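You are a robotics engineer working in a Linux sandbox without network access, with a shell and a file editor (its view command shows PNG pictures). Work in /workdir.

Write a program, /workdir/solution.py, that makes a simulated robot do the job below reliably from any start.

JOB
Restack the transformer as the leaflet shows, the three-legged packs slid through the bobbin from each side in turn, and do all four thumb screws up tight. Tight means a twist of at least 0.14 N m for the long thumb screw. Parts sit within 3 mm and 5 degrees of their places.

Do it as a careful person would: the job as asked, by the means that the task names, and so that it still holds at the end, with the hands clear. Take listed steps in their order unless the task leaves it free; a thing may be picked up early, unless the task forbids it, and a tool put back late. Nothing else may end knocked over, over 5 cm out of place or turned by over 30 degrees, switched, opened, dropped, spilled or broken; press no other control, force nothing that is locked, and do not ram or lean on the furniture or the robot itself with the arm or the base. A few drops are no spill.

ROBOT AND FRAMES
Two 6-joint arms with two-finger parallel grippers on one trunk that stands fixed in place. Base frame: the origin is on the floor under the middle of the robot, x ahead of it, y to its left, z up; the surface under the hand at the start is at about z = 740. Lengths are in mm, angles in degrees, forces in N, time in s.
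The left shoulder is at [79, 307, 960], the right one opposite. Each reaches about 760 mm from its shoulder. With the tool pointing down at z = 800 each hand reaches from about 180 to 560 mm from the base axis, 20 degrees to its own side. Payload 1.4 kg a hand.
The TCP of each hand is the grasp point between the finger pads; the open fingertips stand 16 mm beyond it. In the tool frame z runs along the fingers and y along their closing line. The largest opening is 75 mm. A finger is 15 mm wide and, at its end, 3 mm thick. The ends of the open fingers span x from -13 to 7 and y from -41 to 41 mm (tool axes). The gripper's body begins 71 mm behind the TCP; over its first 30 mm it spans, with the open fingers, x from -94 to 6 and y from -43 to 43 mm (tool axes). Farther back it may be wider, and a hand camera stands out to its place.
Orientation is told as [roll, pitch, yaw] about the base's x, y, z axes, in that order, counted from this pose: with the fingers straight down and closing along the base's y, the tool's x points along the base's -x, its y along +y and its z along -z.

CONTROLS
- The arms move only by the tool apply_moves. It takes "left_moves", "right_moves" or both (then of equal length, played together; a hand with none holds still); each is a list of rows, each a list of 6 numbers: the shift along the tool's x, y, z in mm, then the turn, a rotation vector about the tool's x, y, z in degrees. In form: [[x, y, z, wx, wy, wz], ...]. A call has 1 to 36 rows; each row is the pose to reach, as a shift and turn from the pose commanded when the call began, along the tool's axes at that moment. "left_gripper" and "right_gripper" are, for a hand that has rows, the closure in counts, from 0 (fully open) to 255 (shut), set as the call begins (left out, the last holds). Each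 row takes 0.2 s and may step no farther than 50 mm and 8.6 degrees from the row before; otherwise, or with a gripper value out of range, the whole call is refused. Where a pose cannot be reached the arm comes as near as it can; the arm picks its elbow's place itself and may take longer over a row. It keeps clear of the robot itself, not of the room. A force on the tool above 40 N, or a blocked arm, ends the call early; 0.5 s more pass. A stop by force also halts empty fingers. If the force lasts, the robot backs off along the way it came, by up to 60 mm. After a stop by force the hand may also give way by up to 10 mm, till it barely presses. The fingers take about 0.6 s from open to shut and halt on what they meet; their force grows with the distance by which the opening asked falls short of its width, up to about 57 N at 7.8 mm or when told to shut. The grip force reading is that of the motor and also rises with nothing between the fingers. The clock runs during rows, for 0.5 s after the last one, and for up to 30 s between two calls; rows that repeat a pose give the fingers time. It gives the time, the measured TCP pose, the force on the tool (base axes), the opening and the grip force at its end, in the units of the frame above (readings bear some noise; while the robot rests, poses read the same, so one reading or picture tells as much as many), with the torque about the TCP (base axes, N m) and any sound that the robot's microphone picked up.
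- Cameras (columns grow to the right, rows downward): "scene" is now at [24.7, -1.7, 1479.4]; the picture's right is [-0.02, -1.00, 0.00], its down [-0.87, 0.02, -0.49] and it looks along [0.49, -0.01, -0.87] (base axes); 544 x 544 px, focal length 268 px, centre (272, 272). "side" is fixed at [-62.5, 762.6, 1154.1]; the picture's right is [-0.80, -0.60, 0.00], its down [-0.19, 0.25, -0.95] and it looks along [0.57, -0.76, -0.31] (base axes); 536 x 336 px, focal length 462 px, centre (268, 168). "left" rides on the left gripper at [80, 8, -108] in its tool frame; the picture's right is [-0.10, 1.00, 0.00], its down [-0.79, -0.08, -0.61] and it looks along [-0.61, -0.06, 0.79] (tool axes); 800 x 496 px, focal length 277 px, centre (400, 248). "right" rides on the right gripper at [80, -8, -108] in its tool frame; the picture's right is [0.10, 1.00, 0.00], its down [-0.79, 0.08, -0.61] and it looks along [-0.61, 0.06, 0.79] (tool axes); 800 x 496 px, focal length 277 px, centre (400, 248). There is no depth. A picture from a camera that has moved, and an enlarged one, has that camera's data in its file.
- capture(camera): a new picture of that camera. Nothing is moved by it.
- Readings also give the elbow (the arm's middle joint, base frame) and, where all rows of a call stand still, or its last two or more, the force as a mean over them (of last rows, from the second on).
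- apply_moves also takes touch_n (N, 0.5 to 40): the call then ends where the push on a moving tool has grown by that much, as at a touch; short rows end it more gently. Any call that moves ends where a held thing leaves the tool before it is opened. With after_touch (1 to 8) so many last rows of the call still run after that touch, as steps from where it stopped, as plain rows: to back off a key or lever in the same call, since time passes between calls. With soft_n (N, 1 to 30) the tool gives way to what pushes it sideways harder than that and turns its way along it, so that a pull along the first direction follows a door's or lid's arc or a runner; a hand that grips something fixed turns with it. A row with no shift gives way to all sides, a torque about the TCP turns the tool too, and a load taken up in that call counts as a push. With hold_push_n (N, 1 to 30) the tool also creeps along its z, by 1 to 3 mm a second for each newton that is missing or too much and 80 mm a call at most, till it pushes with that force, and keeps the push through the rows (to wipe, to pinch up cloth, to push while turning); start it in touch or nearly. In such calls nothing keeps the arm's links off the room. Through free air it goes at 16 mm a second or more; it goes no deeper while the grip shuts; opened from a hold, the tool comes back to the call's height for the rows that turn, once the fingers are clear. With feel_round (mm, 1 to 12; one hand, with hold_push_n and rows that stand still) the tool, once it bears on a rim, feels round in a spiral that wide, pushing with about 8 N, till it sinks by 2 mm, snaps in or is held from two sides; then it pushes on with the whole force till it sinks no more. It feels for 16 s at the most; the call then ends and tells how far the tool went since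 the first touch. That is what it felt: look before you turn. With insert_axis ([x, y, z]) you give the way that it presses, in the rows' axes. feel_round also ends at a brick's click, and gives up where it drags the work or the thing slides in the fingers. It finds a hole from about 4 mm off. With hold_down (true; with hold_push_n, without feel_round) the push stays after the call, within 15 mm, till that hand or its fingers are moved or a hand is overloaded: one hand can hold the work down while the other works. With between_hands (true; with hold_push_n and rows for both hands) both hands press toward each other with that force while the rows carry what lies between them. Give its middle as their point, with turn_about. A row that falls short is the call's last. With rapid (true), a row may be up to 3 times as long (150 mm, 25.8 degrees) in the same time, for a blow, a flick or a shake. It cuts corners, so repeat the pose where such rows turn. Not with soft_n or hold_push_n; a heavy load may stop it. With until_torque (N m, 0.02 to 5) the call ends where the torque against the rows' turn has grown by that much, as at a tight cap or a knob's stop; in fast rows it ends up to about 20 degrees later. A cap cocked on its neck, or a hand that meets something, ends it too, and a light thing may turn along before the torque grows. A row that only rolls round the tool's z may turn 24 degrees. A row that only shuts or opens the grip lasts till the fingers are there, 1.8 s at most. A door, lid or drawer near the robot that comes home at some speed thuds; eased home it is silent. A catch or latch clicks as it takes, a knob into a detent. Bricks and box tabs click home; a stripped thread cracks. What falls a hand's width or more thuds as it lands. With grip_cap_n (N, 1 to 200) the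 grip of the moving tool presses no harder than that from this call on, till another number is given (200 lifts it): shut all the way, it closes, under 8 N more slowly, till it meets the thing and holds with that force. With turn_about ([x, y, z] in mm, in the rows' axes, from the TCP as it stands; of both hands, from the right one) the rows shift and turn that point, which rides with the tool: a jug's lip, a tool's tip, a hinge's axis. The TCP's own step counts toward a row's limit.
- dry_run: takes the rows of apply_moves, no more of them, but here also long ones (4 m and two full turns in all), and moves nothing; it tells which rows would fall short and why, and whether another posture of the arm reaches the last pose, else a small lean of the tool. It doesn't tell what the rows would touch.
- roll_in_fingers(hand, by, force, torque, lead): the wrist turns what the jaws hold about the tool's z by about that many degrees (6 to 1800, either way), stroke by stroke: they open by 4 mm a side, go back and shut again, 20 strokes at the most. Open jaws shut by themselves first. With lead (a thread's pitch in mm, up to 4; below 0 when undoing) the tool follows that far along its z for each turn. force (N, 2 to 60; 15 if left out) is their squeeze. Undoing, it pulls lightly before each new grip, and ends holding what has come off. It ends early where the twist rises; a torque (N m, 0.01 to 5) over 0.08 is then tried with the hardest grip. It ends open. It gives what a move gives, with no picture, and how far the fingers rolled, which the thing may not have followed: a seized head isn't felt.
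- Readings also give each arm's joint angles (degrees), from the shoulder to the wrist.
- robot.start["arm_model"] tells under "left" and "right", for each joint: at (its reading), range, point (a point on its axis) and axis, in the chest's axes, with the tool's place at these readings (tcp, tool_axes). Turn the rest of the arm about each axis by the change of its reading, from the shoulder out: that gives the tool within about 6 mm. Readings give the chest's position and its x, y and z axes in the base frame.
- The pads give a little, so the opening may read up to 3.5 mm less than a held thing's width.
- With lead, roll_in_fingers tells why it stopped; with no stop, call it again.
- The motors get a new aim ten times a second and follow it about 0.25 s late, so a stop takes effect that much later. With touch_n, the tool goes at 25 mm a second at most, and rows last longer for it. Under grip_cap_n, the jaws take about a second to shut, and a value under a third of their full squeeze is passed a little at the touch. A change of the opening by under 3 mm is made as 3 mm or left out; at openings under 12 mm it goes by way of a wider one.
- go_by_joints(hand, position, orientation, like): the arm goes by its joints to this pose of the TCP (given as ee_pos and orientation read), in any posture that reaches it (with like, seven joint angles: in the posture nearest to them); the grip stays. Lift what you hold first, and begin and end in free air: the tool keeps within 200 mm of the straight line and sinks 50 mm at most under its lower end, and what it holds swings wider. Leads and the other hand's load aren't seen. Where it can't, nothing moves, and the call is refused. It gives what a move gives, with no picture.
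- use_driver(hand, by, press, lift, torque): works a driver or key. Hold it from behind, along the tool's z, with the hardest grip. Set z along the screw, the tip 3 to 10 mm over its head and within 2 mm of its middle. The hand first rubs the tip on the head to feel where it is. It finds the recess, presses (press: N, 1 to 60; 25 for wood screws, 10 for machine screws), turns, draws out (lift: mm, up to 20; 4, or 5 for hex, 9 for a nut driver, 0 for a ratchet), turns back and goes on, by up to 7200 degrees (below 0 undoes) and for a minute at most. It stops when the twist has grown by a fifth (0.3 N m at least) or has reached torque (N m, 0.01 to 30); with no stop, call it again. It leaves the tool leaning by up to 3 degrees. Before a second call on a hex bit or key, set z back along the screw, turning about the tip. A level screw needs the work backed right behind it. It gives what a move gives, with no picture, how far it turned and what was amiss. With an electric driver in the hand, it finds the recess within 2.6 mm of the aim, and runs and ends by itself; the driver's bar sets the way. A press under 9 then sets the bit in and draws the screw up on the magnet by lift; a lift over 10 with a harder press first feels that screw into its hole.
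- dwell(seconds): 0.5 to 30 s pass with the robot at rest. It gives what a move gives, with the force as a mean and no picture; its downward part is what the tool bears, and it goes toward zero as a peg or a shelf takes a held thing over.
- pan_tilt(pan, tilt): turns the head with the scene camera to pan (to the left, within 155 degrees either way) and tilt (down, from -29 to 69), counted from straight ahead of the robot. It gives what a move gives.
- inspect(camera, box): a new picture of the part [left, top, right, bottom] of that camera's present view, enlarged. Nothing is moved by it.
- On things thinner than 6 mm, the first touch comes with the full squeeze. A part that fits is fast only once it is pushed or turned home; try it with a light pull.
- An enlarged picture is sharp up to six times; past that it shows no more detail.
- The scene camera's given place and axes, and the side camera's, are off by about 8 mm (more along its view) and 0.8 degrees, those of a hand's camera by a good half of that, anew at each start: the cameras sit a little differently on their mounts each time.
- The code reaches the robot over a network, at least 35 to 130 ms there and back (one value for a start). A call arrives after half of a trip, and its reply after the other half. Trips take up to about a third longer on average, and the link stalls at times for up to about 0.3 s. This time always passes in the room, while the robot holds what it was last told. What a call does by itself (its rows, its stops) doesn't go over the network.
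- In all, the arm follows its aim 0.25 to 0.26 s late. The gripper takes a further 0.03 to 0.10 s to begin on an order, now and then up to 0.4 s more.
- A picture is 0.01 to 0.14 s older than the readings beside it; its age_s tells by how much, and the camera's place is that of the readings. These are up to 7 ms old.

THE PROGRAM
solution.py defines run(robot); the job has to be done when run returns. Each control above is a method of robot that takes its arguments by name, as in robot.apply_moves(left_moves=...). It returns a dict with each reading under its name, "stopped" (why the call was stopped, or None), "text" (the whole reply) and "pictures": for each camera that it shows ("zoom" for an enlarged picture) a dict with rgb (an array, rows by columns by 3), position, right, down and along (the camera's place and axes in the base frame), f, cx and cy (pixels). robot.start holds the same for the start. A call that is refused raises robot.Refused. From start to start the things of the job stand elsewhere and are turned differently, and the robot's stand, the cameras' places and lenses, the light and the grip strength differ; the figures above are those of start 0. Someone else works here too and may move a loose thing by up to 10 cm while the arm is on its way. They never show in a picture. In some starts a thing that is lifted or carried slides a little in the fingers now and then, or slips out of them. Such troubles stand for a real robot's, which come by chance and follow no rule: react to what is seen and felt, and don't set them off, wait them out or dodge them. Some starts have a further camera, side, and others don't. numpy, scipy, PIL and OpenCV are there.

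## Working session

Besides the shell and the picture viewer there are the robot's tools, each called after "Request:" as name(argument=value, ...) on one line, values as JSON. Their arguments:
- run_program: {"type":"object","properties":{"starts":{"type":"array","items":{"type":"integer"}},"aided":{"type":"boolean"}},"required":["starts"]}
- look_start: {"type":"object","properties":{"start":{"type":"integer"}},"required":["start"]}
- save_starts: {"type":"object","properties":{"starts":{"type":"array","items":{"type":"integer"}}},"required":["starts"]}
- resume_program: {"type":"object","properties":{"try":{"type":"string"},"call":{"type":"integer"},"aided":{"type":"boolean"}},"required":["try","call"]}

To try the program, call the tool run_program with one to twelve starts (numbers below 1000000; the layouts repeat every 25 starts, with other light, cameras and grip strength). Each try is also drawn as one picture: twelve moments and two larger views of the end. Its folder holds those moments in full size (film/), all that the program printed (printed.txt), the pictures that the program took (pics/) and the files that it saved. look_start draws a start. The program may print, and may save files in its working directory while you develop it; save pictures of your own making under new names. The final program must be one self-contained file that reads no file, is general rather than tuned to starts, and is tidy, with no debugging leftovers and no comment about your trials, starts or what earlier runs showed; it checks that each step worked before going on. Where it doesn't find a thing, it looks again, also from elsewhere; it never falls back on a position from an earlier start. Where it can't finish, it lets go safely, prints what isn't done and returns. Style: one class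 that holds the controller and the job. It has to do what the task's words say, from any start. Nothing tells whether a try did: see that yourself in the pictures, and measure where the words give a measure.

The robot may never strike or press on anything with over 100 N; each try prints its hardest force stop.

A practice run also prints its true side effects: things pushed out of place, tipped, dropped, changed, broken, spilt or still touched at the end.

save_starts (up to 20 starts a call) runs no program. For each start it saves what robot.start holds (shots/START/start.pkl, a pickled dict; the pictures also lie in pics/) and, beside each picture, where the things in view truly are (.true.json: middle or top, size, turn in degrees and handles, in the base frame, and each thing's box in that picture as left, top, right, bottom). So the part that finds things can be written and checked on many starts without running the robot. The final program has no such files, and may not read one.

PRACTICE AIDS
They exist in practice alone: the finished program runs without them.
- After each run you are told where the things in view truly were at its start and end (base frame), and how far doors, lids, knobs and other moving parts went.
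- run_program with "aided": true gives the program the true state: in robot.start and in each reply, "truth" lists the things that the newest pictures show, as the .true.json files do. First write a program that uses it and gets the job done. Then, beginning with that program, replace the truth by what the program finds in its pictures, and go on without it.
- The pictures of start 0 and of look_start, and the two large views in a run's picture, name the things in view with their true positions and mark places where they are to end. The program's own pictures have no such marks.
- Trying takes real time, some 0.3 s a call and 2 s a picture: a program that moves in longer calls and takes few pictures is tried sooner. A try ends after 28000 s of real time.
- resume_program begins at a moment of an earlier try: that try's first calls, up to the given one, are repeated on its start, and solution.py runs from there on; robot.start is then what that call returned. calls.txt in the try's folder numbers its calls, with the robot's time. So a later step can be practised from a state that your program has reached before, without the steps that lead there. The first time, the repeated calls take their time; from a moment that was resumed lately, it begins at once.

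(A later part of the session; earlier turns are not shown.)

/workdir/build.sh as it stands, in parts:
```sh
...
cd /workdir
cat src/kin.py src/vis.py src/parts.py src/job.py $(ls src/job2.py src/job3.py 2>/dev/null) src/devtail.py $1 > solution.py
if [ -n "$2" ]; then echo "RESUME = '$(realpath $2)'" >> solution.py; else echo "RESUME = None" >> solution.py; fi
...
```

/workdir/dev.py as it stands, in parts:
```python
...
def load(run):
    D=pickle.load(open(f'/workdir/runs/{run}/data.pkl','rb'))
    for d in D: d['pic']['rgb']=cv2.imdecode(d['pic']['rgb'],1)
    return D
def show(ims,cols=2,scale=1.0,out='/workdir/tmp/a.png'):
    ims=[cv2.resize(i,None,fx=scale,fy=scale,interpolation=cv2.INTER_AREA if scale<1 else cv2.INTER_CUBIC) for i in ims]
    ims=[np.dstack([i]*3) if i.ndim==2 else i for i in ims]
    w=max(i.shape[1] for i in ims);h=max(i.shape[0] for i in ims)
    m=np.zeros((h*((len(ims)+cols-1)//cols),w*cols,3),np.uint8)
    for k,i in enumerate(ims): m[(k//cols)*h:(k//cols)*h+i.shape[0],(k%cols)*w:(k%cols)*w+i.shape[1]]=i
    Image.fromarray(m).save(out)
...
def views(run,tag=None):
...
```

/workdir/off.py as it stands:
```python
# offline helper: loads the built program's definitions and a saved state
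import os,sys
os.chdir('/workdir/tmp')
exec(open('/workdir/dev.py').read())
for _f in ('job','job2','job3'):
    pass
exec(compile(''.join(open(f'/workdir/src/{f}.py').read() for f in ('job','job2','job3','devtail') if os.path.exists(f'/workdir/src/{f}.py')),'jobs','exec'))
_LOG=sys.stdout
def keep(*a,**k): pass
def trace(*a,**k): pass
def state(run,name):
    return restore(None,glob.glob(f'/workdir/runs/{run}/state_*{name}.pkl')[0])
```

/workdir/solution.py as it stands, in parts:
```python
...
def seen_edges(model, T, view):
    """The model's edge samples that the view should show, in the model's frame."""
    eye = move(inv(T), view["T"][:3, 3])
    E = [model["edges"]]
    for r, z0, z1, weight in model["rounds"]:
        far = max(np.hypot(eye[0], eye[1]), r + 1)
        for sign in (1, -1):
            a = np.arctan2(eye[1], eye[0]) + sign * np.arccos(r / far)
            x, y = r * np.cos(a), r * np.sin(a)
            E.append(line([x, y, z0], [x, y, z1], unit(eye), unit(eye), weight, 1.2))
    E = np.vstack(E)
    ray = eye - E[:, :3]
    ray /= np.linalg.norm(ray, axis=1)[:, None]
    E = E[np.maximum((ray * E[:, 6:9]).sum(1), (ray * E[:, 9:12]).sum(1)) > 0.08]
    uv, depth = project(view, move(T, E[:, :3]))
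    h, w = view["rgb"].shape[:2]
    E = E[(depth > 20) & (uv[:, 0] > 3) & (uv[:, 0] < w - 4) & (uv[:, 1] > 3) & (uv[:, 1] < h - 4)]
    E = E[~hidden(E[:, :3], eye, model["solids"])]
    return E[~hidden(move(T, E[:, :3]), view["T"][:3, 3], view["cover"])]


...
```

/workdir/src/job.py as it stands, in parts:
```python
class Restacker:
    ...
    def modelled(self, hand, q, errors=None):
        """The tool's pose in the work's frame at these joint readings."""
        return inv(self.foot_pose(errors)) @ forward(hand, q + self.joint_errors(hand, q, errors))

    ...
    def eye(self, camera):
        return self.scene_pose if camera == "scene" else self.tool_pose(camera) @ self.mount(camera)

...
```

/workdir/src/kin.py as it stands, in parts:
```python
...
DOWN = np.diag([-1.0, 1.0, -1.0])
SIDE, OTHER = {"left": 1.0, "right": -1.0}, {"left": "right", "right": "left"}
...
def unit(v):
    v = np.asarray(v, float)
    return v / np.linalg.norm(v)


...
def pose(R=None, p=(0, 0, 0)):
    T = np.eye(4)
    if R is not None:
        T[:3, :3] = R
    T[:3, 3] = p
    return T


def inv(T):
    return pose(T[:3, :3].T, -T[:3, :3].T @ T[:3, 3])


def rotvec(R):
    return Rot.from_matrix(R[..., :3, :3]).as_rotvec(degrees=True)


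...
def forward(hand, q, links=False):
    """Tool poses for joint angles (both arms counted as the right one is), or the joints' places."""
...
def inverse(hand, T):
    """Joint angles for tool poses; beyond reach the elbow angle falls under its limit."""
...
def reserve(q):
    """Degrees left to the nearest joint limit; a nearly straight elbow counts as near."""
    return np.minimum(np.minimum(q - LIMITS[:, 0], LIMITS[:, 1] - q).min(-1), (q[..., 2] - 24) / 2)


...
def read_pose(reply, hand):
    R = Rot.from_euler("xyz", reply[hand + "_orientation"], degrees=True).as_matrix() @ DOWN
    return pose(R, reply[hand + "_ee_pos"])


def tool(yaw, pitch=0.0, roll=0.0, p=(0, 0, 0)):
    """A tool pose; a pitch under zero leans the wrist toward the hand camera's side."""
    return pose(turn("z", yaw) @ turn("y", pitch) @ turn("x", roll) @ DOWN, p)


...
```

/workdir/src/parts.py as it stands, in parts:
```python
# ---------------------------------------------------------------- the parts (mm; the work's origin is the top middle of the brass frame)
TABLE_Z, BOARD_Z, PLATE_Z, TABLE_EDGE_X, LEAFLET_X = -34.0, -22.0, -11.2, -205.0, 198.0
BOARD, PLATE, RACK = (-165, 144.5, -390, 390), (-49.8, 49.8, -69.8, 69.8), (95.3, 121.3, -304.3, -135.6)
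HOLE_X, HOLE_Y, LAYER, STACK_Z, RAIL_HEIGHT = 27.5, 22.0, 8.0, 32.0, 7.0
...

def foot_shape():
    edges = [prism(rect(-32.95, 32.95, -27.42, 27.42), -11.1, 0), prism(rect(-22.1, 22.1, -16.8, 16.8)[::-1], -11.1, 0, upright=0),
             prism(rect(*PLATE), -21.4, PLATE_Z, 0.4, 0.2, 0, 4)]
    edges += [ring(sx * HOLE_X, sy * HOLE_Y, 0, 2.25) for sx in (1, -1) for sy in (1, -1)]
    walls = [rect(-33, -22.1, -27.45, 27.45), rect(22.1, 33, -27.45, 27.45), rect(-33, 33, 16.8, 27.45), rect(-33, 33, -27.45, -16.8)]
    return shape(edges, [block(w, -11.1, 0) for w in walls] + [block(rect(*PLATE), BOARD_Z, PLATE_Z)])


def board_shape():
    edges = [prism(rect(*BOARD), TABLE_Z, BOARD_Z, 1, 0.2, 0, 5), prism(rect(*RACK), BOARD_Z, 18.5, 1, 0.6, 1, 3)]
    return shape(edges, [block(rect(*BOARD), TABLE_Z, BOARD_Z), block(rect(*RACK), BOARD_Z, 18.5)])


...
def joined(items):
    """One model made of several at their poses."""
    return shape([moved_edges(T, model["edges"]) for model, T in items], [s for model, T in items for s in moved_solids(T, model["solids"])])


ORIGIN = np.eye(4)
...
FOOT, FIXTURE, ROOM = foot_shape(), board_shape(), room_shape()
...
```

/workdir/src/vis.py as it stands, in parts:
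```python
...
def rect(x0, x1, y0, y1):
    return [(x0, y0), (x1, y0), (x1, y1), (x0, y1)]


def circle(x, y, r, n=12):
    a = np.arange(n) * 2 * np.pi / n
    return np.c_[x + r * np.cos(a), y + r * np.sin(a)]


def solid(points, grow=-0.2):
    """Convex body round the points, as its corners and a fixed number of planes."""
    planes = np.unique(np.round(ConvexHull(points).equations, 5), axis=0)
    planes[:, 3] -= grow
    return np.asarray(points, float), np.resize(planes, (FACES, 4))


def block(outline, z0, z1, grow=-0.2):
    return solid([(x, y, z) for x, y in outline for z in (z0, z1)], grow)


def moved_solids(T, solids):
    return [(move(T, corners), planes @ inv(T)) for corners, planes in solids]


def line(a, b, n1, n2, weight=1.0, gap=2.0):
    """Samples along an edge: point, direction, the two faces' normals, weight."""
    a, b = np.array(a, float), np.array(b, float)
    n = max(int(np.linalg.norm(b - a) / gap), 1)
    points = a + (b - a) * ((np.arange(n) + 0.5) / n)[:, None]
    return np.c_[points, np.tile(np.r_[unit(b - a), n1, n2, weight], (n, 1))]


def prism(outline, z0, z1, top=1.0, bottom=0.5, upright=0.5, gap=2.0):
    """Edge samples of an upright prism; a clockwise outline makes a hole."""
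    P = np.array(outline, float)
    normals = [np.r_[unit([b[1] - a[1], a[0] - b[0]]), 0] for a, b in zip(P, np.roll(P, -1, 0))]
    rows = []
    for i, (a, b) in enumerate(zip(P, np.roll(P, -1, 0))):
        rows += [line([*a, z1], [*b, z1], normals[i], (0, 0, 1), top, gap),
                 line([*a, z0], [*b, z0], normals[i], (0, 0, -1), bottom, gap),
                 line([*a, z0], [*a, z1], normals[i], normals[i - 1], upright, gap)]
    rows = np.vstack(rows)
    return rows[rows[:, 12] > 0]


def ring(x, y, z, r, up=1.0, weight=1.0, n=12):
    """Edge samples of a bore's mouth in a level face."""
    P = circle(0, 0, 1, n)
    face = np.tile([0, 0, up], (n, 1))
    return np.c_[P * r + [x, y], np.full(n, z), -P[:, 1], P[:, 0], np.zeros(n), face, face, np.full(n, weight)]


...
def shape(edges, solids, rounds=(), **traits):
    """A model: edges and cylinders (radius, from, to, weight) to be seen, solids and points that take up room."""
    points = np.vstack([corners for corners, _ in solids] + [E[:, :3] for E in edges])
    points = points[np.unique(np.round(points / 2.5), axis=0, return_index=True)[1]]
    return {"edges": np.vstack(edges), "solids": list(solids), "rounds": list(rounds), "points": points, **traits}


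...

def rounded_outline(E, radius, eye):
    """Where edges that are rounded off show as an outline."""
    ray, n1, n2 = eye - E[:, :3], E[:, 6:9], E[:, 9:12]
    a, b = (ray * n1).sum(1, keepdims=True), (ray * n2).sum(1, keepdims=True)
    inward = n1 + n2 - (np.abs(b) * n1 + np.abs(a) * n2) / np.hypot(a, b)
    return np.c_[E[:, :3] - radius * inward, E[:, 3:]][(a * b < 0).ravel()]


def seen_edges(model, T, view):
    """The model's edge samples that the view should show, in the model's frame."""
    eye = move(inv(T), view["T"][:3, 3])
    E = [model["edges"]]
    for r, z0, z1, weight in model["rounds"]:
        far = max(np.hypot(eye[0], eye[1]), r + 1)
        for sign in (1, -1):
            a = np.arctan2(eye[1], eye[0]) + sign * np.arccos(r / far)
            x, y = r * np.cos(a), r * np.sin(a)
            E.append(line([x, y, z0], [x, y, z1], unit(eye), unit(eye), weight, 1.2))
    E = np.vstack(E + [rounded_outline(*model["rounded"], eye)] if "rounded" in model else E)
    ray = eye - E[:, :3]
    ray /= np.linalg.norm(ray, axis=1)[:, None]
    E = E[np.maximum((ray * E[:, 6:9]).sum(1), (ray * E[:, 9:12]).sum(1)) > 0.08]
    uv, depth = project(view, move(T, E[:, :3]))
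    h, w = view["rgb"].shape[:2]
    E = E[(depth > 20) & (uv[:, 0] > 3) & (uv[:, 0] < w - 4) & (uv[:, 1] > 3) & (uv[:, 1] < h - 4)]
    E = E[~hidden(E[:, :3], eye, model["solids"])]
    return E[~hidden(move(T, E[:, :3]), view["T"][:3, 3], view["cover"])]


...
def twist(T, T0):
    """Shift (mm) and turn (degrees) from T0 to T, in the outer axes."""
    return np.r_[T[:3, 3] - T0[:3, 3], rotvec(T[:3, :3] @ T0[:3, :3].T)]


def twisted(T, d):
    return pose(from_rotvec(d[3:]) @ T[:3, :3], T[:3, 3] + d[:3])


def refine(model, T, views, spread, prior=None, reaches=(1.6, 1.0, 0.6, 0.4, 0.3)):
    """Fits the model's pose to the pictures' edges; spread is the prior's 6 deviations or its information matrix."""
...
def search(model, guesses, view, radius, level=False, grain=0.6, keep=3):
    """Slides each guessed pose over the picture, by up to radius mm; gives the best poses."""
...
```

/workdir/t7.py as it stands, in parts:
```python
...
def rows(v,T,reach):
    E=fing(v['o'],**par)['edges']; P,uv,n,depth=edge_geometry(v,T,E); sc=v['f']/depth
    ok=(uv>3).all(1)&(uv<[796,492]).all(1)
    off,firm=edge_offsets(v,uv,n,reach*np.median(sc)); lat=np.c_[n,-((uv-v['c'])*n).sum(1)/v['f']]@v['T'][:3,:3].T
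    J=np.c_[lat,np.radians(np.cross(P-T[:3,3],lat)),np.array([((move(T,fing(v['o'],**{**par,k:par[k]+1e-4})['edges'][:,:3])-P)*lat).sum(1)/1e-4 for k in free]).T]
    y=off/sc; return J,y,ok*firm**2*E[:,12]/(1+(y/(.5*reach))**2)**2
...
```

```bash
cd /workdir && python3 - <<'E'
import re
s=open('src/vis.py').read()
a=s.index('def rounded_outline'); b=s.index('def seen_edges')
s=s[:a]+s[b:]
s=s.replace('''    E = np.vstack(E + [rounded_outline(*model["rounded"], eye)] if "rounded" in model else E)
    ray = eye - E[:, :3]
    ray /= np.linalg.norm(ray, axis=1)[:, None]
    E = E[np.maximum((ray * E[:, 6:9]).sum(1), (ray * E[:, 9:12]).sum(1)) > 0.08]
''','''    E = np.vstack(E)
    ray = eye - E[:, :3]
    ray /= np.linalg.norm(ray, axis=1)[:, None]
    facing = np.c_[(ray * E[:, 6:9]).sum(1), (ray * E[:, 9:12]).sum(1)]
    E = E[(facing.max(1) > 0.08) & ((E[:, 12] > 0) | (facing.min(1) < 0))]
    E[:, 12] = np.abs(E[:, 12])
''')
s=s.replace('''    """Samples along an edge: point, direction, the two faces' normals, weight."""''','''    """Samples along an edge: point, direction, the two faces' normals, weight (under zero if it shows only as an outline)."""''')
s=s.replace("    return rows[rows[:, 12] > 0]","    return rows[rows[:, 12] != 0]")
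open('src/vis.py','w').write(s)
s=open('src/parts.py').read()
a=s.index('def foot_shape'); b=s.index('def board_shape')
s=s[:a]+'''def foot_shape():
    edges = [prism(rect(-32.95, 32.95, -27.42, 27.42), PLATE_Z, 0), prism(rect(-22.1, 22.1, -16.8, 16.8)[::-1], PLATE_Z, 0, upright=0),
             prism(rect(-49.6, 49.6, -69.6, 69.6), -19.4, -10.8, -1, -0.3, 0, 3)]
    edges += [ring(sx * HOLE_X, sy * HOLE_Y, 0, 2.25) for sx in (1, -1) for sy in (1, -1)]
    walls = [rect(-33, -22.1, -27.45, 27.45), rect(22.1, 33, -27.45, 27.45), rect(-33, 33, 16.8, 27.45), rect(-33, 33, -27.45, -16.8)]
    plate = solid([(x, y, z) for grow, z in ((-2, PLATE_Z), (0, PLATE_Z - 2), (0, BOARD_Z + 3)) for x, y in rect(-49.6 - grow, 49.6 + grow, -69.6 - grow, 69.6 + grow)])
    return shape(edges, [block(w, PLATE_Z, 0) for w in walls] + [plate])


'''+s[b:]
s=s.replace("-34.0, -22.0, -11.2, -205.0","-34.0, -22.0, -10.0, -205.0")
open('src/parts.py','w').write(s)
E
cat > t21.py <<'E'
exec(open('/workdir/dev.py').read())
V=[v for v in views('010_start0','work') if v['call']<206]
for v in V:
    placed=[(KINDS[t['kind']],t['goal'] if t['kind'] else pose(t['goal'][:3,:3],(0,0,17))) for t in v['things'] if t['placed']]
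    H=v['held']; 
    if H is None: continue
    hand=H['hand']; held=[(KINDS[H['kind']],v['tools'][hand]@H['grip'])]
    cov=v['cover']+[s for m,T in held for s in moved_solids(T,m['solids'])]
    out=[]
    for M,c in ((FOOT,cov+[s for m,T in placed for s in moved_solids(T,m['solids'])]),(joined([(FOOT,ORIGIN)]+placed),cov)):
        w=dict(v,cover=c,cache={})
        f=max((refine(M,T,[w],(2,2,2,.4,.4,.4),ORIGIN,(2,1.5,1,.6,.4,.3)) for T in [ORIGIN]+search(M,[ORIGIN],w,6,keep=2)),key=lambda f:f['match'])
        g=refine(held[0][0],held[0][1],[dict(v,cache={})],(1,1,1,1,1,1))
        # held pose relative to the work, minus what the plain readings say
        R=read_pose(v['reply'],hand)
        rel=inv(f['T'])@g['T']
        out.append('%.2f %3d %s'%(f['match'],f['count'],np.r_[rel[:3,3]-R[:3,3]+[510,30,774],rotvec(inv(f['T'])@v['tools'][hand]@inv(R))]))
    print(v['call'],' | '.join(out))
E
python3 t21.py
```

```text
58 0.75 353 [  4.14   2.79 -26.14  -0.68  -0.2   -1.57] | 0.75 353 [  4.14   2.79 -26.14  -0.68  -0.2   -1.57]
61 0.70 353 [  4.36   2.86 -26.06  -0.62  -0.17  -1.56] | 0.70 353 [  4.36   2.86 -26.06  -0.62  -0.17  -1.56]
69 0.72 355 [  4.     2.12 -26.73  -0.47  -0.11  -1.65] | 0.72 355 [  4.     2.12 -26.73  -0.47  -0.11  -1.65]
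71 0.70 348 [  3.65   1.81 -26.87  -0.55  -0.1   -1.7 ] | 0.70 348 [  3.65   1.81 -26.87  -0.55  -0.1   -1.7 ]
79 0.66 347 [  3.63   1.42 -27.13  -0.56  -0.03  -1.74] | 0.66 347 [  3.63   1.42 -27.13  -0.56  -0.03  -1.74]
87 0.70 351 [  3.74   1.18 -26.03  -0.59  -0.25  -1.81] | 0.70 351 [  3.74   1.18 -26.03  -0.59  -0.25  -1.81]
95 0.71 330 [  2.76   0.64 -26.69  -0.54  -0.11  -1.83] | 0.71 330 [  2.76   0.64 -26.69  -0.54  -0.11  -1.83]
99 0.68 343 [  3.53   0.7  -25.59  -0.54  -0.2   -1.73] | 0.68 343 [  3.53   0.7  -25.59  -0.54  -0.2   -1.73]
101 0.69 343 [  3.48   0.81 -25.58  -0.56  -0.19  -1.75] | 0.69 343 [  3.48   0.81 -25.58  -0.56  -0.19  -1.75]
117 0.67 271 [ -0.05  -6.18 -14.99  -1.46  -0.8   -1.38] | 0.52 416 [ -0.03  -6.17 -14.93  -1.45  -0.79  -1.38]
120 0.66 287 [  0.11  -5.48 -14.14  -1.5   -0.85  -1.35] | 0.60 361 [  0.08  -5.49 -14.11  -1.48  -0.89  -1.35]
124 0.69 233 [  0.48  -5.1  -14.29  -1.47  -0.76  -1.4 ] | 0.62 308 [  0.43  -4.66 -14.23  -1.56  -0.85  -1.36]
133 0.72 260 [  1.28  -3.36 -15.33  -1.66  -0.82  -1.1 ] | 0.63 347 [  1.29  -3.36 -15.31  -1.65  -0.8   -1.1 ]
141 0.63 260 [  0.57  -3.67 -15.47  -1.45  -0.63  -1.17] | 0.55 348 [  0.57  -3.66 -15.49  -1.47  -0.64  -1.16]
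149 0.66 262 [  0.49  -3.84 -15.08  -1.52  -0.75  -1.11] | 0.59 349 [  0.5   -3.83 -15.06  -1.51  -0.73  -1.11]
157 0.69 263 [  0.39  -3.86 -15.01  -1.61  -0.76  -1.16] | 0.62 349 [  0.39  -3.84 -14.99  -1.6   -0.77  -1.16]
165 0.69 261 [  0.53  -3.43 -14.96  -1.7   -0.79  -1.16] | 0.60 346 [  0.51  -3.41 -14.93  -1.68  -0.82  -1.16]
182 0.65 152 [  1.33   9.26 -16.71  -1.83  -1.19   1.12] | 0.55 225 [  1.32   9.26 -16.7   -1.86  -1.2    1.14]
186 0.66 108 [  1.47   6.97 -17.19  -1.62  -1.23   0.98] | 0.49 218 [  1.36   6.93 -17.15  -1.61  -1.33   1.01]
190 0.67 148 [  0.92   8.77 -17.34  -1.75  -1.16   1.15] | 0.52 289 [  0.75   8.72 -17.33  -1.79  -1.35   1.19]
197 0.67 155 [  0.31  10.17 -17.3   -1.63  -1.07   1.22] | 0.53 300 [  0.12  10.16 -17.27  -1.68  -1.3    1.27]
```

```bash
cd /workdir && cat > t22.py <<'E'
exec(open('/workdir/off.py').read())
job=state('009_start0','setup')
V=[v for v in views('010_start0','work') if v['call']<206]
D=np.loadtxt('/workdir/runs/010_start0/trace.txt')
for v in V:
    placed=[(KINDS[t['kind']],t['goal'] if t['kind'] else pose(t['goal'][:3,:3],(0,0,17))) for t in v['things'] if t['placed']]
    H=v['held']
    if H is None: continue
    hand=H['hand']; held=[(KINDS[H['kind']],v['tools'][hand]@H['grip'])]
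    cov=v['cover']+[s for m,T in held+placed for s in moved_solids(T,m['solids'])]
    w=dict(v,cover=cov,cache={})
    f=max((refine(FOOT,T,[w],(2,2,2,.6,.6,.6),ORIGIN,(2,1.5,1,.6,.4,.3)) for T in [ORIGIN]+search(FOOT,[ORIGIN],w,6,keep=2)),key=lambda f:f['match'])
    q=inverse(hand,read_pose(v['reply'],hand))
    true=inv(f['T'])@v['tools'][hand]; M=job.modelled(hand,q)
    E=true@inv(M); e=np.r_[E[:3,3],rotvec(E)]
    T=job.modelled(hand,q+np.vstack([np.zeros(6),np.eye(6)*0.1])); T=T[1:]@inv(T[0]); J=np.c_[T[:,:3,3],rotvec(T)].T/0.1
    W=np.linalg.inv(np.linalg.inv(f['info'])+np.diag([.1,.1,.1,.03,.03,.03])**2)
    d=np.linalg.solve(J.T@W@J+np.eye(6)/0.4**2,J.T@W@e)
    tr=D[(D[:,0]<=v['call'])&(D[:,0]>v['call']-9)]
    print(v['call'],'d',d,'q',q[[0,5]],'j1 hist',tr[-7:,9]-q[0])
E
python3 t22.py
```

```text
58 d [ 0.05 -0.05  0.26 -0.21 -0.25  0.16] q [-33.7  -31.48] j1 hist [4.52 4.6  4.54 0.  ]
61 d [ 0.04 -0.04  0.25 -0.21 -0.28  0.15] q [-33.81 -32.16] j1 hist [ 4.65  0.11  0.05 -0.   -0.  ]
69 d [-0.08  0.09  0.18 -0.2  -0.35  0.15] q [-33.84 -32.44] j1 hist [-0.13 -0.15 -0.11 -0.06  0.09 -0.   -0.  ]
71 d [-0.12  0.07  0.24 -0.24 -0.29  0.14] q [-33.81 -32.59] j1 hist [-0.14 -0.09  0.07 -0.02 -0.02 -0.   -0.  ]
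79 d [-0.13  0.13  0.18 -0.22 -0.22  0.14] q [-33.79 -32.44] j1 hist [ 0.13 -0.01 -0.01 -0.01 -0.08 -0.   -0.  ]
87 d [-0.18 -0.05  0.29 -0.31 -0.31  0.19] q [-33.73 -32.35] j1 hist [-0.11  0.08  0.03  0.03 -0.02 -0.   -0.  ]
95 d [-0.28  0.04  0.26 -0.22 -0.32  0.12] q [-33.6  -32.29] j1 hist [-0.11 -0.04 -0.02 -0.05 -0.05 -0.11 -0.  ]
99 d [-0.24 -0.01  0.13 -0.15 -0.36  0.09] q [-33.54 -32.28] j1 hist [-0.11 -0.17 -0.06 -0.05 -0.01  0.    0.  ]
101 d [-0.22 -0.02  0.15 -0.16 -0.33  0.11] q [-33.55 -32.28] j1 hist [-0.16 -0.05 -0.04 -0.    0.01  0.01 -0.  ]
117 d [-0.15 -0.07 -0.04  0.03  0.09 -0.03] q [-26.41  61.68] j1 hist [25.84 25.82 25.82 -0.  ]
120 d [-0.07 -0.08 -0.05  0.08  0.13  0.02] q [-25.57  61.55] j1 hist [24.98 -0.84  0.   -0.   -0.  ]
124 d [-0.03  0.01 -0.17  0.14  0.12  0.09] q [-25.63  61.31] j1 hist [-0.78  0.06  0.06  0.06  0.06  0.06  0.  ]
133 d [ 0.23 -0.04  0.07 -0.11  0.27  0.07] q [-26.71  60.33] j1 hist [-0.02 -0.02  0.06 -0.02 -0.   -0.   -0.  ]
141 d [ 0.11  0.03 -0.09  0.09  0.1   0.01] q [-26.87  60.42] j1 hist [ 0.08 -0.08 -0.   -0.06 -0.08 -0.   -0.  ]
149 d [ 0.12 -0.04 -0.01  0.03  0.14 -0.02] q [-26.79  60.63] j1 hist [ 0.04 -0.08  0.1   0.02  0.    0.    0.  ]
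157 d [ 0.12 -0.07  0.06 -0.01  0.23  0.03] q [-26.77  60.62] j1 hist [ 0.02 -0.06 -0.14  0.08  0.    0.    0.  ]
165 d [ 0.17 -0.11  0.13 -0.06  0.3   0.09] q [-26.8   60.58] j1 hist [ 0.08 -0.08 -0.05  0.06  0.09 -0.08 -0.  ]
182 d [-0.17  0.    0.02 -0.11 -0.05  0.03] q [ 24.93 -58.84] j1 hist [-10.15 -10.23 -10.17   0.  ]
186 d [-0.46 -0.05  0.3  -0.23 -0.27 -0.08] q [ 25.73 -57.82] j1 hist [-0.79 -0.36 -0.22 -0.   -0.  ]
190 d [-0.33 -0.01  0.25 -0.2  -0.27 -0.05] q [ 26.24 -57.26] j1 hist [-0.73 -0.51 -0.51  0.15  0.11 -0.   -0.  ]
197 d [-0.06  0.07  0.07 -0.2  -0.21  0.1 ] q [ 25.89 -57.88] j1 hist [ 0.35  0.18  0.18  0.17  0.06  0.05 -0.  ]
```

```bash
cd /workdir && cat > exp/n4.py <<'E'

import pickle
def run(robot):
    def eul(T): return [float(v) for v in Rot.from_matrix(T[:3,:3]@DOWN).as_euler('xyz',degrees=True)]
    rng=np.random.default_rng(int(abs(robot.start['left_ee_pos'][0])*10))
    data=[]
    for poses in ({'right':tool(90,20,0,[480,-70,880]),'left':tool(90,-20,0,[420,230,880])},{'right':tool(-90,-25,0,[400,-230,880]),'left':tool(-90,10,0,[440,60,880])}):
        C=dict(poses)
        for h in ('right','left'):
            T=C[h]; r=robot.go_by_joints(hand=h,position=[float(v) for v in T[:3,3]],orientation=eul(T))
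        for i in range(50):
            kw={}; rec={}
            n=int(rng.integers(2,7))
            for h in C:
                d=twist(C[h],poses[h])
                mode=rng.random()
                step=np.r_[unit(rng.normal(size=3)-d[:3]/15)*n*rng.uniform(1,3),(rng.normal(size=3)*1.2-d[3:]/2)*(mode>0.6)]
                if mode<0.3:
                    k=int(rng.integers(3)); step[:3]=np.eye(3)[k]*np.linalg.norm(step[:3])*np.sign(step[k])
                Ts=[twisted(C[h],step*k/n) for k in range(1,n+1)]
                kw[h+'_moves']=[[float(v) for v in np.r_[(inv(C[h])@T)[:3,3],rotvec(inv(C[h])@T)]] for T in Ts]
                rec[h]=[C[h]]+Ts; C[h]=Ts[-1]
            r=robot.apply_moves(**kw)
            data.append({h:(rec[h],read_pose(r,h),r[h+'_joint angles'],r[h+'_wrist_force']) for h in C})
    pickle.dump(data,open('data.pkl','wb'))
E
cat src/kin.py src/vis.py exp/n4.py > solution.py && python3 -m py_compile solution.py
```

```text
(no output)
```

Request:
run_program(starts=[0,1,2], aided=true)

```text
start 0: the program crashed; ended at 0 s after 1 calls; force stops 0; side effects: none; picture: runs/014_start0/film.png
truly, at the start (base frame, mm): wound bobbin middle [403.0, 68.0, 779.0], turned -15.0 degrees; straight core pack middle [415.0, 285.0, 763.0], turned -90.0 degrees; three-legged core pack middle [415.0, -135.0, 763.0], turned -90.0 degrees; straight core pack middle [415.0, -225.0, 763.0], turned -90.0 degrees; three-legged core pack middle [415.0, 195.0, 763.0], turned 90.0 degrees; straight core pack middle [520.0, 285.0, 763.0], turned -90.0 degrees; three-legged core pack middle [520.0, -135.0, 763.0], turned -90.0 degrees; straight core pack middle [520.0, -225.0, 763.0], turned -90.0 degrees; three-legged core pack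 middle [520.0, 195.0, 763.0], turned 90.0 degrees; clamp bracket middle [506.0, -349.0, 759.0], turned -158.0 degrees; clamp bracket middle [526.0, 440.0, 754.0], turned 172.0 degrees; long thumb screw middle [669.0, -81.0, 753.0], turned 0.0 degrees; long thumb screw middle [645.0, -159.0, 758.0], turned -40.0 degrees; long thumb screw middle [659.0, -13.0, 754.0], turned -26.0 degrees; long thumb screw middle [588.0, -223.0, 758.0], turned -163.0 degrees; transformer parts board middle [500.0, 30.0, 766.0], turned -90.0 degrees
truly, at the end (base frame, mm): wound bobbin middle [403.0, 68.0, 779.0], turned -15.0 degrees; straight core pack middle [415.0, 285.0, 763.0], turned -90.0 degrees; three-legged core pack middle [415.0, -135.0, 763.0], turned -90.0 degrees; straight core pack middle [415.0, -225.0, 763.0], turned -90.0 degrees; three-legged core pack middle [415.0, 195.0, 763.0], turned 90.0 degrees; straight core pack middle [520.0, 285.0, 763.0], turned -90.0 degrees; three-legged core pack middle [520.0, -135.0, 763.0], turned -90.0 degrees; straight core pack middle [520.0, -225.0, 763.0], turned -90.0 degrees; three-legged core pack middle [520.0, 195.0, 763.0], turned 90.0 degrees; clamp bracket middle [506.0, -349.0, 759.0], turned -158.0 degrees; clamp bracket middle [526.0, 440.0, 754.0], turned 172.0 degrees; long thumb screw middle [669.0, -81.0, 753.0], turned 0.0 degrees; long thumb screw middle [645.0, -159.0, 758.0], turned -40.0 degrees; long thumb screw middle [659.0, -13.0, 754.0], turned -26.0 degrees; long thumb screw middle [588.0, -223.0, 758.0], turned -163.0 degrees; transformer parts board middle [500.0, 30.0, 766.0], turned -90.0 degrees
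Traceback (most recent call last):
  File "solution.py", line 524, in run
    T=C[h]; r=robot.go_by_joints(hand=h,position=[float(v) for v in T[:3,3]],orientation=eul(T))
              ~~~~~~~~~~~~~~~~~~^^^^^^^^^^^^^^^^^^^^^^^^^^^^^^^^^^^^^^^^^^^^^^^^^^^^^^^^^^^^^^^^
Refused: it found no way there; nothing moved

start 1: the program crashed; ended at 0 s after 1 calls; force stops 0; side effects: none; picture: runs/014_start1/film.png
truly, at the start (base frame, mm): wound bobbin middle [261.0, 6.0, 779.0], turned 18.0 degrees; straight core pack middle [315.0, 185.0, 763.0], turned -90.0 degrees; three-legged core pack middle [315.0, -235.0, 763.0], turned -90.0 degrees; straight core pack middle [315.0, -325.0, 763.0], turned -90.0 degrees; three-legged core pack middle [315.0, 96.0, 763.0], turned 90.0 degrees; straight core pack middle [420.0, 185.0, 763.0], turned -90.0 degrees; three-legged core pack middle [420.0, -235.0, 763.0], turned -90.0 degrees; straight core pack middle [420.0, -325.0, 763.0], turned -90.0 degrees; three-legged core pack middle [420.0, 96.0, 763.0], turned 90.0 degrees; clamp bracket middle [252.0, -395.0, 759.0], turned -18.0 degrees; clamp bracket middle [435.0, 294.0, 759.0], turned 74.0 degrees; long thumb screw middle [429.0, -290.0, 758.0], turned -109.0 degrees; long thumb screw middle [595.0, -59.0, 746.0], turned 42.0 degrees; long thumb screw middle [312.0, -383.0, 758.0], turned -119.0 degrees; long thumb screw middle [496.0, -344.0, 758.0], turned -141.0 degrees; transformer foot middle [410.0, -70.0, 763.0], turned -90.0 degrees
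truly, at the end (base frame, mm): wound bobbin middle [261.0, 6.0, 779.0], turned 18.0 degrees; straight core pack middle [315.0, 185.0, 763.0], turned -90.0 degrees; three-legged core pack middle [315.0, -235.0, 763.0], turned -90.0 degrees; straight core pack middle [315.0, -325.0, 763.0], turned -90.0 degrees; three-legged core pack middle [315.0, 96.0, 763.0], turned 90.0 degrees; straight core pack middle [420.0, 185.0, 763.0], turned -90.0 degrees; three-legged core pack middle [420.0, -235.0, 763.0], turned -90.0 degrees; straight core pack middle [420.0, -325.0, 763.0], turned -90.0 degrees; three-legged core pack middle [420.0, 96.0, 763.0], turned 90.0 degrees; clamp bracket middle [252.0, -395.0, 759.0], turned -18.0 degrees; clamp bracket middle [435.0, 294.0, 759.0], turned 74.0 degrees; long thumb screw middle [429.0, -290.0, 758.0], turned -109.0 degrees; long thumb screw middle [595.0, -59.0, 746.0], turned 42.0 degrees; long thumb screw middle [312.0, -383.0, 758.0], turned -119.0 degrees; long thumb screw middle [496.0, -344.0, 758.0], turned -141.0 degrees; transformer foot middle [410.0, -70.0, 763.0], turned -90.0 degrees
Traceback (most recent call last):
  File "solution.py", line 524, in run
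    T=C[h]; r=robot.go_by_joints(hand=h,position=[float(v) for v in T[:3,3]],orientation=eul(T))
              ~~~~~~~~~~~~~~~~~~^^^^^^^^^^^^^^^^^^^^^^^^^^^^^^^^^^^^^^^^^^^^^^^^^^^^^^^^^^^^^^^^
Refused: it found no way there; nothing moved

start 2: the program crashed; ended at 0 s after 1 calls; force stops 0; side effects: none; picture: runs/014_start2/film.png
truly, at the start (base frame, mm): wound bobbin middle [420.0, 115.0, 779.0], turned -86.0 degrees; straight core pack middle [415.0, 285.0, 763.0], turned -90.0 degrees; three-legged core pack middle [415.0, -135.0, 763.0], turned -90.0 degrees; straight core pack middle [415.0, -225.0, 763.0], turned -90.0 degrees; three-legged core pack middle [415.0, 195.0, 763.0], turned 90.0 degrees; straight core pack middle [520.0, 285.0, 763.0], turned -90.0 degrees; three-legged core pack middle [520.0, -135.0, 763.0], turned -90.0 degrees; straight core pack middle [520.0, -225.0, 763.0], turned -90.0 degrees; three-legged core pack middle [520.0, 195.0, 763.0], turned 90.0 degrees; clamp bracket middle [527.0, -379.0, 747.0], turned 81.0 degrees; clamp bracket middle [438.0, 346.0, 759.0], turned -38.0 degrees; long thumb screw middle [578.0, -260.0, 758.0], turned -49.0 degrees; long thumb screw middle [476.0, -268.0, 758.0], turned -52.0 degrees; long thumb screw middle [345.0, -276.0, 754.0], turned 156.0 degrees; long thumb screw middle [529.0, -251.0, 758.0], turned 78.0 degrees; transformer parts board middle [500.0, 30.0, 766.0], turned -90.0 degrees
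truly, at the end (base frame, mm): wound bobbin middle [420.0, 115.0, 779.0], turned -86.0 degrees; straight core pack middle [415.0, 285.0, 763.0], turned -90.0 degrees; three-legged core pack middle [415.0, -135.0, 763.0], turned -90.0 degrees; straight core pack middle [415.0, -225.0, 763.0], turned -90.0 degrees; three-legged core pack middle [415.0, 195.0, 763.0], turned 90.0 degrees; straight core pack middle [520.0, 285.0, 763.0], turned -90.0 degrees; three-legged core pack middle [520.0, -135.0, 763.0], turned -90.0 degrees; straight core pack middle [520.0, -225.0, 763.0], turned -90.0 degrees; three-legged core pack middle [520.0, 195.0, 763.0], turned 90.0 degrees; clamp bracket middle [527.0, -379.0, 747.0], turned 81.0 degrees; clamp bracket middle [438.0, 346.0, 759.0], turned -38.0 degrees; long thumb screw middle [578.0, -260.0, 758.0], turned -49.0 degrees; long thumb screw middle [476.0, -268.0, 758.0], turned -52.0 degrees; long thumb screw middle [345.0, -276.0, 754.0], turned 156.0 degrees; long thumb screw middle [529.0, -251.0, 758.0], turned 78.0 degrees; transformer parts board middle [500.0, 30.0, 766.0], turned -90.0 degrees
Traceback (most recent call last):
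  File "solution.py", line 524, in run
    T=C[h]; r=robot.go_by_joints(hand=h,position=[float(v) for v in T[:3,3]],orientation=eul(T))
              ~~~~~~~~~~~~~~~~~~^^^^^^^^^^^^^^^^^^^^^^^^^^^^^^^^^^^^^^^^^^^^^^^^^^^^^^^^^^^^^^^^
Refused: it found no way there; nothing moved
```

```bash
cd /workdir && sed -i "s/'right':tool(90,20,0,\[480,-70,880\]),'left':tool(90,-20,0,\[420,230,880\])/'right':tool(-90,20,0,[490,-30,860]),'left':tool(-90,-20,0,[420,260,860])/; s/'right':tool(-90,-25,0,\[400,-230,880\]),'left':tool(-90,10,0,\[440,60,880\])/'right':tool(90,-25,0,[400,-230,860]),'left':tool(90,15,0,[420,60,860])/" exp/n4.py && python3 -c "
exec(open('dev.py').read())
for h,T in (('right',tool(-90,20,0,[490,-30,860])),('left',tool(-90,-20,0,[420,260,860])),('right',tool(90,-25,0,[400,-230,860])),('left',tool(90,15,0,[420,60,860]))): print(inverse(h,T))
for fx,fy in ((510,30),(510,80),(510,130),(410,130),(410,-70)):
  for h in SIDE:
    for yaw in (90,-90):
      print(fx,fy,h,yaw,[(p,int(inverse(h,q)[2]),int(reserve(inverse(h,q)))) for p in (-34,-18,-2,14,30) for q in [tool(yaw,p,0,[fx,fy,800])]])
"
```

```text
[ 21.78  46.14  73.35  52.82  71.48 113.03]
[ -3.89  23.66 102.59  52.33 109.95  85.86]
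[  6.64  19.73 108.71  48.48  65.18 -82.68]
[ -23.22   30.59   97.62   45.75  103.76 -113.95]
510 30 left 90 [(-34, -28, -58), (-18, 3, -17), (-2, 47, 0), (14, 65, 4), (30, 75, 7)]
510 30 left -90 [(-34, 66, 21), (-18, 46, 11), (-2, 2, -11), (14, -27, -44), (30, -59, -85)]
510 30 right 90 [(-34, 52, 14), (-18, 6, -8), (-2, -26, -40), (14, -62, -79), (30, -99, -126)]
510 30 right -90 [(-34, -62, -95), (-18, -25, -46), (-2, 7, -8), (14, 51, -1), (30, 67, 0)]
510 80 left 90 [(-34, -3, -32), (-18, 39, 0), (-2, 60, 5), (14, 72, 10), (30, 79, 13)]
510 80 left -90 [(-34, 73, 24), (-18, 60, 18), (-2, 38, 7), (14, -2, -19), (30, -30, -54)]
510 80 right 90 [(-34, 28, 2), (-18, -16, -30), (-2, -54, -68), (14, -95, -113), (30, -136, -164)]
510 80 right -90 [(-34, -95, -129), (-18, -53, -75), (-2, -15, -29), (14, 26, -6), (30, 57, -5)]
510 130 left 90 [(-34, 30, -4), (-18, 56, 5), (-2, 69, 11), (14, 77, 16), (30, 81, 20)]
510 130 left -90 [(-34, 77, 26), (-18, 68, 22), (-2, 55, 15), (14, 32, 4), (30, -4, -27)]
510 130 right 90 [(-34, -5, -19), (-18, -43, -57), (-2, -86, -100), (14, -132, -150), (30, -177, -206)]
510 130 right -90 [(-34, -132, -166), (-18, -85, -107), (-2, -42, -56), (14, -5, -19), (30, 38, -10)]
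410 130 left 90 [(-34, 81, -9), (-18, 94, 0), (-2, 104, 7), (14, 110, 13), (30, 114, 18)]
410 130 left -90 [(-34, 111, 43), (-18, 103, 39), (-2, 94, 35), (14, 82, 29), (30, 66, 14)]
410 130 right 90 [(-34, 65, 20), (-18, 17, -3), (-2, -28, -42), (14, -73, -93), (30, -119, -149)]
410 130 right -90 [(-34, -73, -110), (-18, -26, -51), (-2, 24, -20), (14, 65, -17), (30, 84, -17)]
410 -70 left 90 [(-34, -30, -66), (-18, 10, -20), (-2, 61, -15), (14, 82, -12), (30, 96, -11)]
410 -70 left -90 [(-34, 82, 29), (-18, 60, 18), (-2, 9, -7), (14, -30, -49), (30, -70, -100)]
410 -70 right 90 [(-34, 106, 41), (-18, 95, 35), (-2, 82, 29), (14, 64, 20), (30, 37, -1)]
410 -70 right -90 [(-34, 64, -16), (-18, 82, -7), (-2, 95, 0), (14, 105, 4), (30, 112, 8)]
```

```bash
cd /workdir && sed -i "s/'right':tool(-90,20,0,\[490,-30,860\])/'right':tool(90,-34,0,[500,0,850])/; s/'left':tool(90,15,0,\[420,60,860\])/'left':tool(80,15,0,[420,80,860])/" exp/n4.py && cat src/kin.py src/vis.py exp/n4.py > solution.py && python3 -c "
exec(open('dev.py').read())
print(inverse('right',tool(90,-34,0,[500,0,850])),inverse('left',tool(80,15,0,[420,80,860])))"
```

```text
[ 28.96  52.82  59.31  49.78  60.71 -56.28] [ -19.91   32.83   93.96   50.57  104.77 -100.25]
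```

Request:
run_program(starts=[0,1], aided=true)

```text
start 0: the program ran to its end; ended at 141 s after 104 calls; force stops 0; side effects: none; picture: runs/015_start0/film.png
truly, at the start (base frame, mm): wound bobbin middle [403.0, 68.0, 779.0], turned -15.0 degrees; straight core pack middle [415.0, 285.0, 763.0], turned -90.0 degrees; three-legged core pack middle [415.0, -135.0, 763.0], turned -90.0 degrees; straight core pack middle [415.0, -225.0, 763.0], turned -90.0 degrees; three-legged core pack middle [415.0, 195.0, 763.0], turned 90.0 degrees; straight core pack middle [520.0, 285.0, 763.0], turned -90.0 degrees; three-legged core pack middle [520.0, -135.0, 763.0], turned -90.0 degrees; straight core pack middle [520.0, -225.0, 763.0], turned -90.0 degrees; three-legged core pack middle [520.0, 195.0, 763.0], turned 90.0 degrees; clamp bracket middle [506.0, -349.0, 759.0], turned -158.0 degrees; clamp bracket middle [526.0, 440.0, 754.0], turned 172.0 degrees; long thumb screw middle [669.0, -81.0, 753.0], turned 0.0 degrees; long thumb screw middle [645.0, -159.0, 758.0], turned -40.0 degrees; long thumb screw middle [659.0, -13.0, 754.0], turned -26.0 degrees; long thumb screw middle [588.0, -223.0, 758.0], turned -163.0 degrees; transformer parts board middle [500.0, 30.0, 766.0], turned -90.0 degrees
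truly, at the end (base frame, mm): wound bobbin middle [403.0, 68.0, 779.0], turned -15.0 degrees; straight core pack middle [415.0, 285.0, 763.0], turned -90.0 degrees; three-legged core pack middle [415.0, -135.0, 763.0], turned -90.0 degrees; straight core pack middle [415.0, -225.0, 763.0], turned -90.0 degrees; three-legged core pack middle [415.0, 195.0, 763.0], turned 90.0 degrees; straight core pack middle [520.0, 285.0, 763.0], turned -90.0 degrees; three-legged core pack middle [520.0, -135.0, 763.0], turned -90.0 degrees; straight core pack middle [520.0, -225.0, 763.0], turned -90.0 degrees; three-legged core pack middle [520.0, 195.0, 763.0], turned 90.0 degrees; clamp bracket middle [506.0, -349.0, 759.0], turned -158.0 degrees; clamp bracket middle [526.0, 440.0, 754.0], turned 172.0 degrees; long thumb screw middle [669.0, -81.0, 753.0], turned 0.0 degrees; long thumb screw middle [645.0, -159.0, 758.0], turned -40.0 degrees; long thumb screw middle [659.0, -13.0, 754.0], turned -26.0 degrees; long thumb screw middle [588.0, -223.0, 758.0], turned -163.0 degrees; transformer foot middle [510.0, 30.0, 763.0], turned -90.0 degrees

start 1: the program crashed; ended at 0 s after 1 calls; force stops 0; side effects: none; picture: runs/015_start1/film.png
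truly, at the start (base frame, mm): wound bobbin middle [261.0, 6.0, 779.0], turned 18.0 degrees; straight core pack middle [315.0, 185.0, 763.0], turned -90.0 degrees; three-legged core pack middle [315.0, -235.0, 763.0], turned -90.0 degrees; straight core pack middle [315.0, -325.0, 763.0], turned -90.0 degrees; three-legged core pack middle [315.0, 96.0, 763.0], turned 90.0 degrees; straight core pack middle [420.0, 185.0, 763.0], turned -90.0 degrees; three-legged core pack middle [420.0, -235.0, 763.0], turned -90.0 degrees; straight core pack middle [420.0, -325.0, 763.0], turned -90.0 degrees; three-legged core pack middle [420.0, 96.0, 763.0], turned 90.0 degrees; clamp bracket middle [252.0, -395.0, 759.0], turned -18.0 degrees; clamp bracket middle [435.0, 294.0, 759.0], turned 74.0 degrees; long thumb screw middle [429.0, -290.0, 758.0], turned -109.0 degrees; long thumb screw middle [595.0, -59.0, 746.0], turned 42.0 degrees; long thumb screw middle [312.0, -383.0, 758.0], turned -119.0 degrees; long thumb screw middle [496.0, -344.0, 758.0], turned -141.0 degrees; transformer foot middle [410.0, -70.0, 763.0], turned -90.0 degrees
truly, at the end (base frame, mm): wound bobbin middle [261.0, 6.0, 779.0], turned 18.0 degrees; straight core pack middle [315.0, 185.0, 763.0], turned -90.0 degrees; three-legged core pack middle [315.0, -235.0, 763.0], turned -90.0 degrees; straight core pack middle [315.0, -325.0, 763.0], turned -90.0 degrees; three-legged core pack middle [315.0, 96.0, 763.0], turned 90.0 degrees; straight core pack middle [420.0, 185.0, 763.0], turned -90.0 degrees; three-legged core pack middle [420.0, -235.0, 763.0], turned -90.0 degrees; straight core pack middle [420.0, -325.0, 763.0], turned -90.0 degrees; three-legged core pack middle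 [420.0, 96.0, 763.0], turned 90.0 degrees; clamp bracket middle [252.0, -395.0, 759.0], turned -18.0 degrees; clamp bracket middle [435.0, 294.0, 759.0], turned 74.0 degrees; long thumb screw middle [429.0, -290.0, 758.0], turned -109.0 degrees; long thumb screw middle [595.0, -59.0, 746.0], turned 42.0 degrees; long thumb screw middle [312.0, -383.0, 758.0], turned -119.0 degrees; long thumb screw middle [496.0, -344.0, 758.0], turned -141.0 degrees; transformer foot middle [410.0, -70.0, 763.0], turned -90.0 degrees
Traceback (most recent call last):
  File "solution.py", line 524, in run
    T=C[h]; r=robot.go_by_joints(hand=h,position=[float(v) for v in T[:3,3]],orientation=eul(T))
              ~~~~~~~~~~~~~~~~~~^^^^^^^^^^^^^^^^^^^^^^^^^^^^^^^^^^^^^^^^^^^^^^^^^^^^^^^^^^^^^^^^
Refused: it found no way there; nothing moved
```

```bash
cd /workdir && cat > t23.py <<'E'
exec(open('/workdir/dev.py').read())
D=pickle.load(open(f'/workdir/runs/{sys.argv[1]}/data.pkl','rb'))
ims=[]
for h in ('right','left'):
  for part in (D[:50],D[50:]):
    Q=np.array([inverse(h,d[h][1]) for d in part]); C=[inverse(h,np.array(d[h][0])) for d in part]
    lag=np.array([c[-1] for c in C])-Q
    best=[]; pred=np.zeros_like(Q)
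    row=[]
    for j in range(6):
        res=[]
        for L in np.arange(0,1.2,0.02):
            for b in np.arange(-0.6,0.6,0.03):
                # one-step prediction from the previous reading
                p=np.clip(Q[:-1,j],np.array([c[-1,j] for c in C[1:]])-b-L,np.array([c[-1,j] for c in C[1:]])-b+L)
                res.append((np.std(np.r_[p-Q[1:,j],Q[1:,j]-p]),L,b,p))
        r=min(res,key=lambda x:x[0]); best.append(r[:3]); pred[1:,j]=r[3]
        im=np.full((220,220,3),255,np.uint8); cv2.line(im,(0,110),(220,110),(180,180,180)); cv2.line(im,(110,0),(110,220),(180,180,180))
        for k in range(1,len(Q)):
            cv2.circle(im,(int(110+np.clip(C[k][-1,j]-Q[k-1,j],-5.3,5.3)*20),int(110-lag[k,j]*70)),2,(200,0,0),-1)
        ims.append(im)
    pos=np.array([forward(h,q)[:3,3] for q in Q])
    raw=np.array([d[h][0][-1][:3,3] for d in part])-pos
    e=np.array([forward(h,q)[:3,3] for q in pred])[1:]-pos[1:]
    print(h,Q.mean(0).round(),'L',np.array(best)[:,1],'b',np.array(best)[:,2],'res',np.array(best)[:,0],'\n    raw mean',raw.mean(0),'sd',raw.std(0),'model sd',e.std(0))
show(ims,6)
E
python3 t23.py 015_start0
```

```text
right [ 28.  54.  59.  50.  59. -57.] L [0.04 0.42 0.26 0.68 0.66 0.56] b [ 0.    0.12 -0.36  0.21 -0.03  0.03] res [0.06 0.2  0.43 0.29 0.1  0.11] 
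    raw mean [0.48 0.77 0.71] sd [1.9  1.57 2.84] model sd [0.97 0.7  0.98]
right [  6.  20. 108.  49.  65. -83.] L [0.08 0.3  0.14 0.42 0.68 0.52] b [ 0.03 -0.15  0.03  0.    0.03  0.03] res [0.09 0.12 0.17 0.23 0.1  0.14] 
    raw mean [-0.04  0.41  0.52] sd [1.29 1.52 1.22] model sd [0.66 0.48 0.56]
left [ -4.  23. 104.  50. 110.  85.] L [0.1  0.28 0.14 0.44 0.56 0.58] b [ 0.    0.    0.06 -0.12  0.09 -0.06] res [0.1  0.12 0.17 0.18 0.1  0.18] 
    raw mean [ 0.4  -0.21  0.06] sd [1.11 1.16 1.49] model sd [0.59 0.53 0.54]
left [ -21.   33.   95.   49.  105. -101.] L [0.08 0.26 0.14 0.46 0.5  0.5 ] b [ 0.   -0.03 -0.03  0.    0.03 -0.03] res [0.1  0.1  0.18 0.18 0.09 0.14] 
    raw mean [ 0.28 -0.03  0.31] sd [1.49 1.29 1.51] model sd [0.84 0.72 0.61]
```

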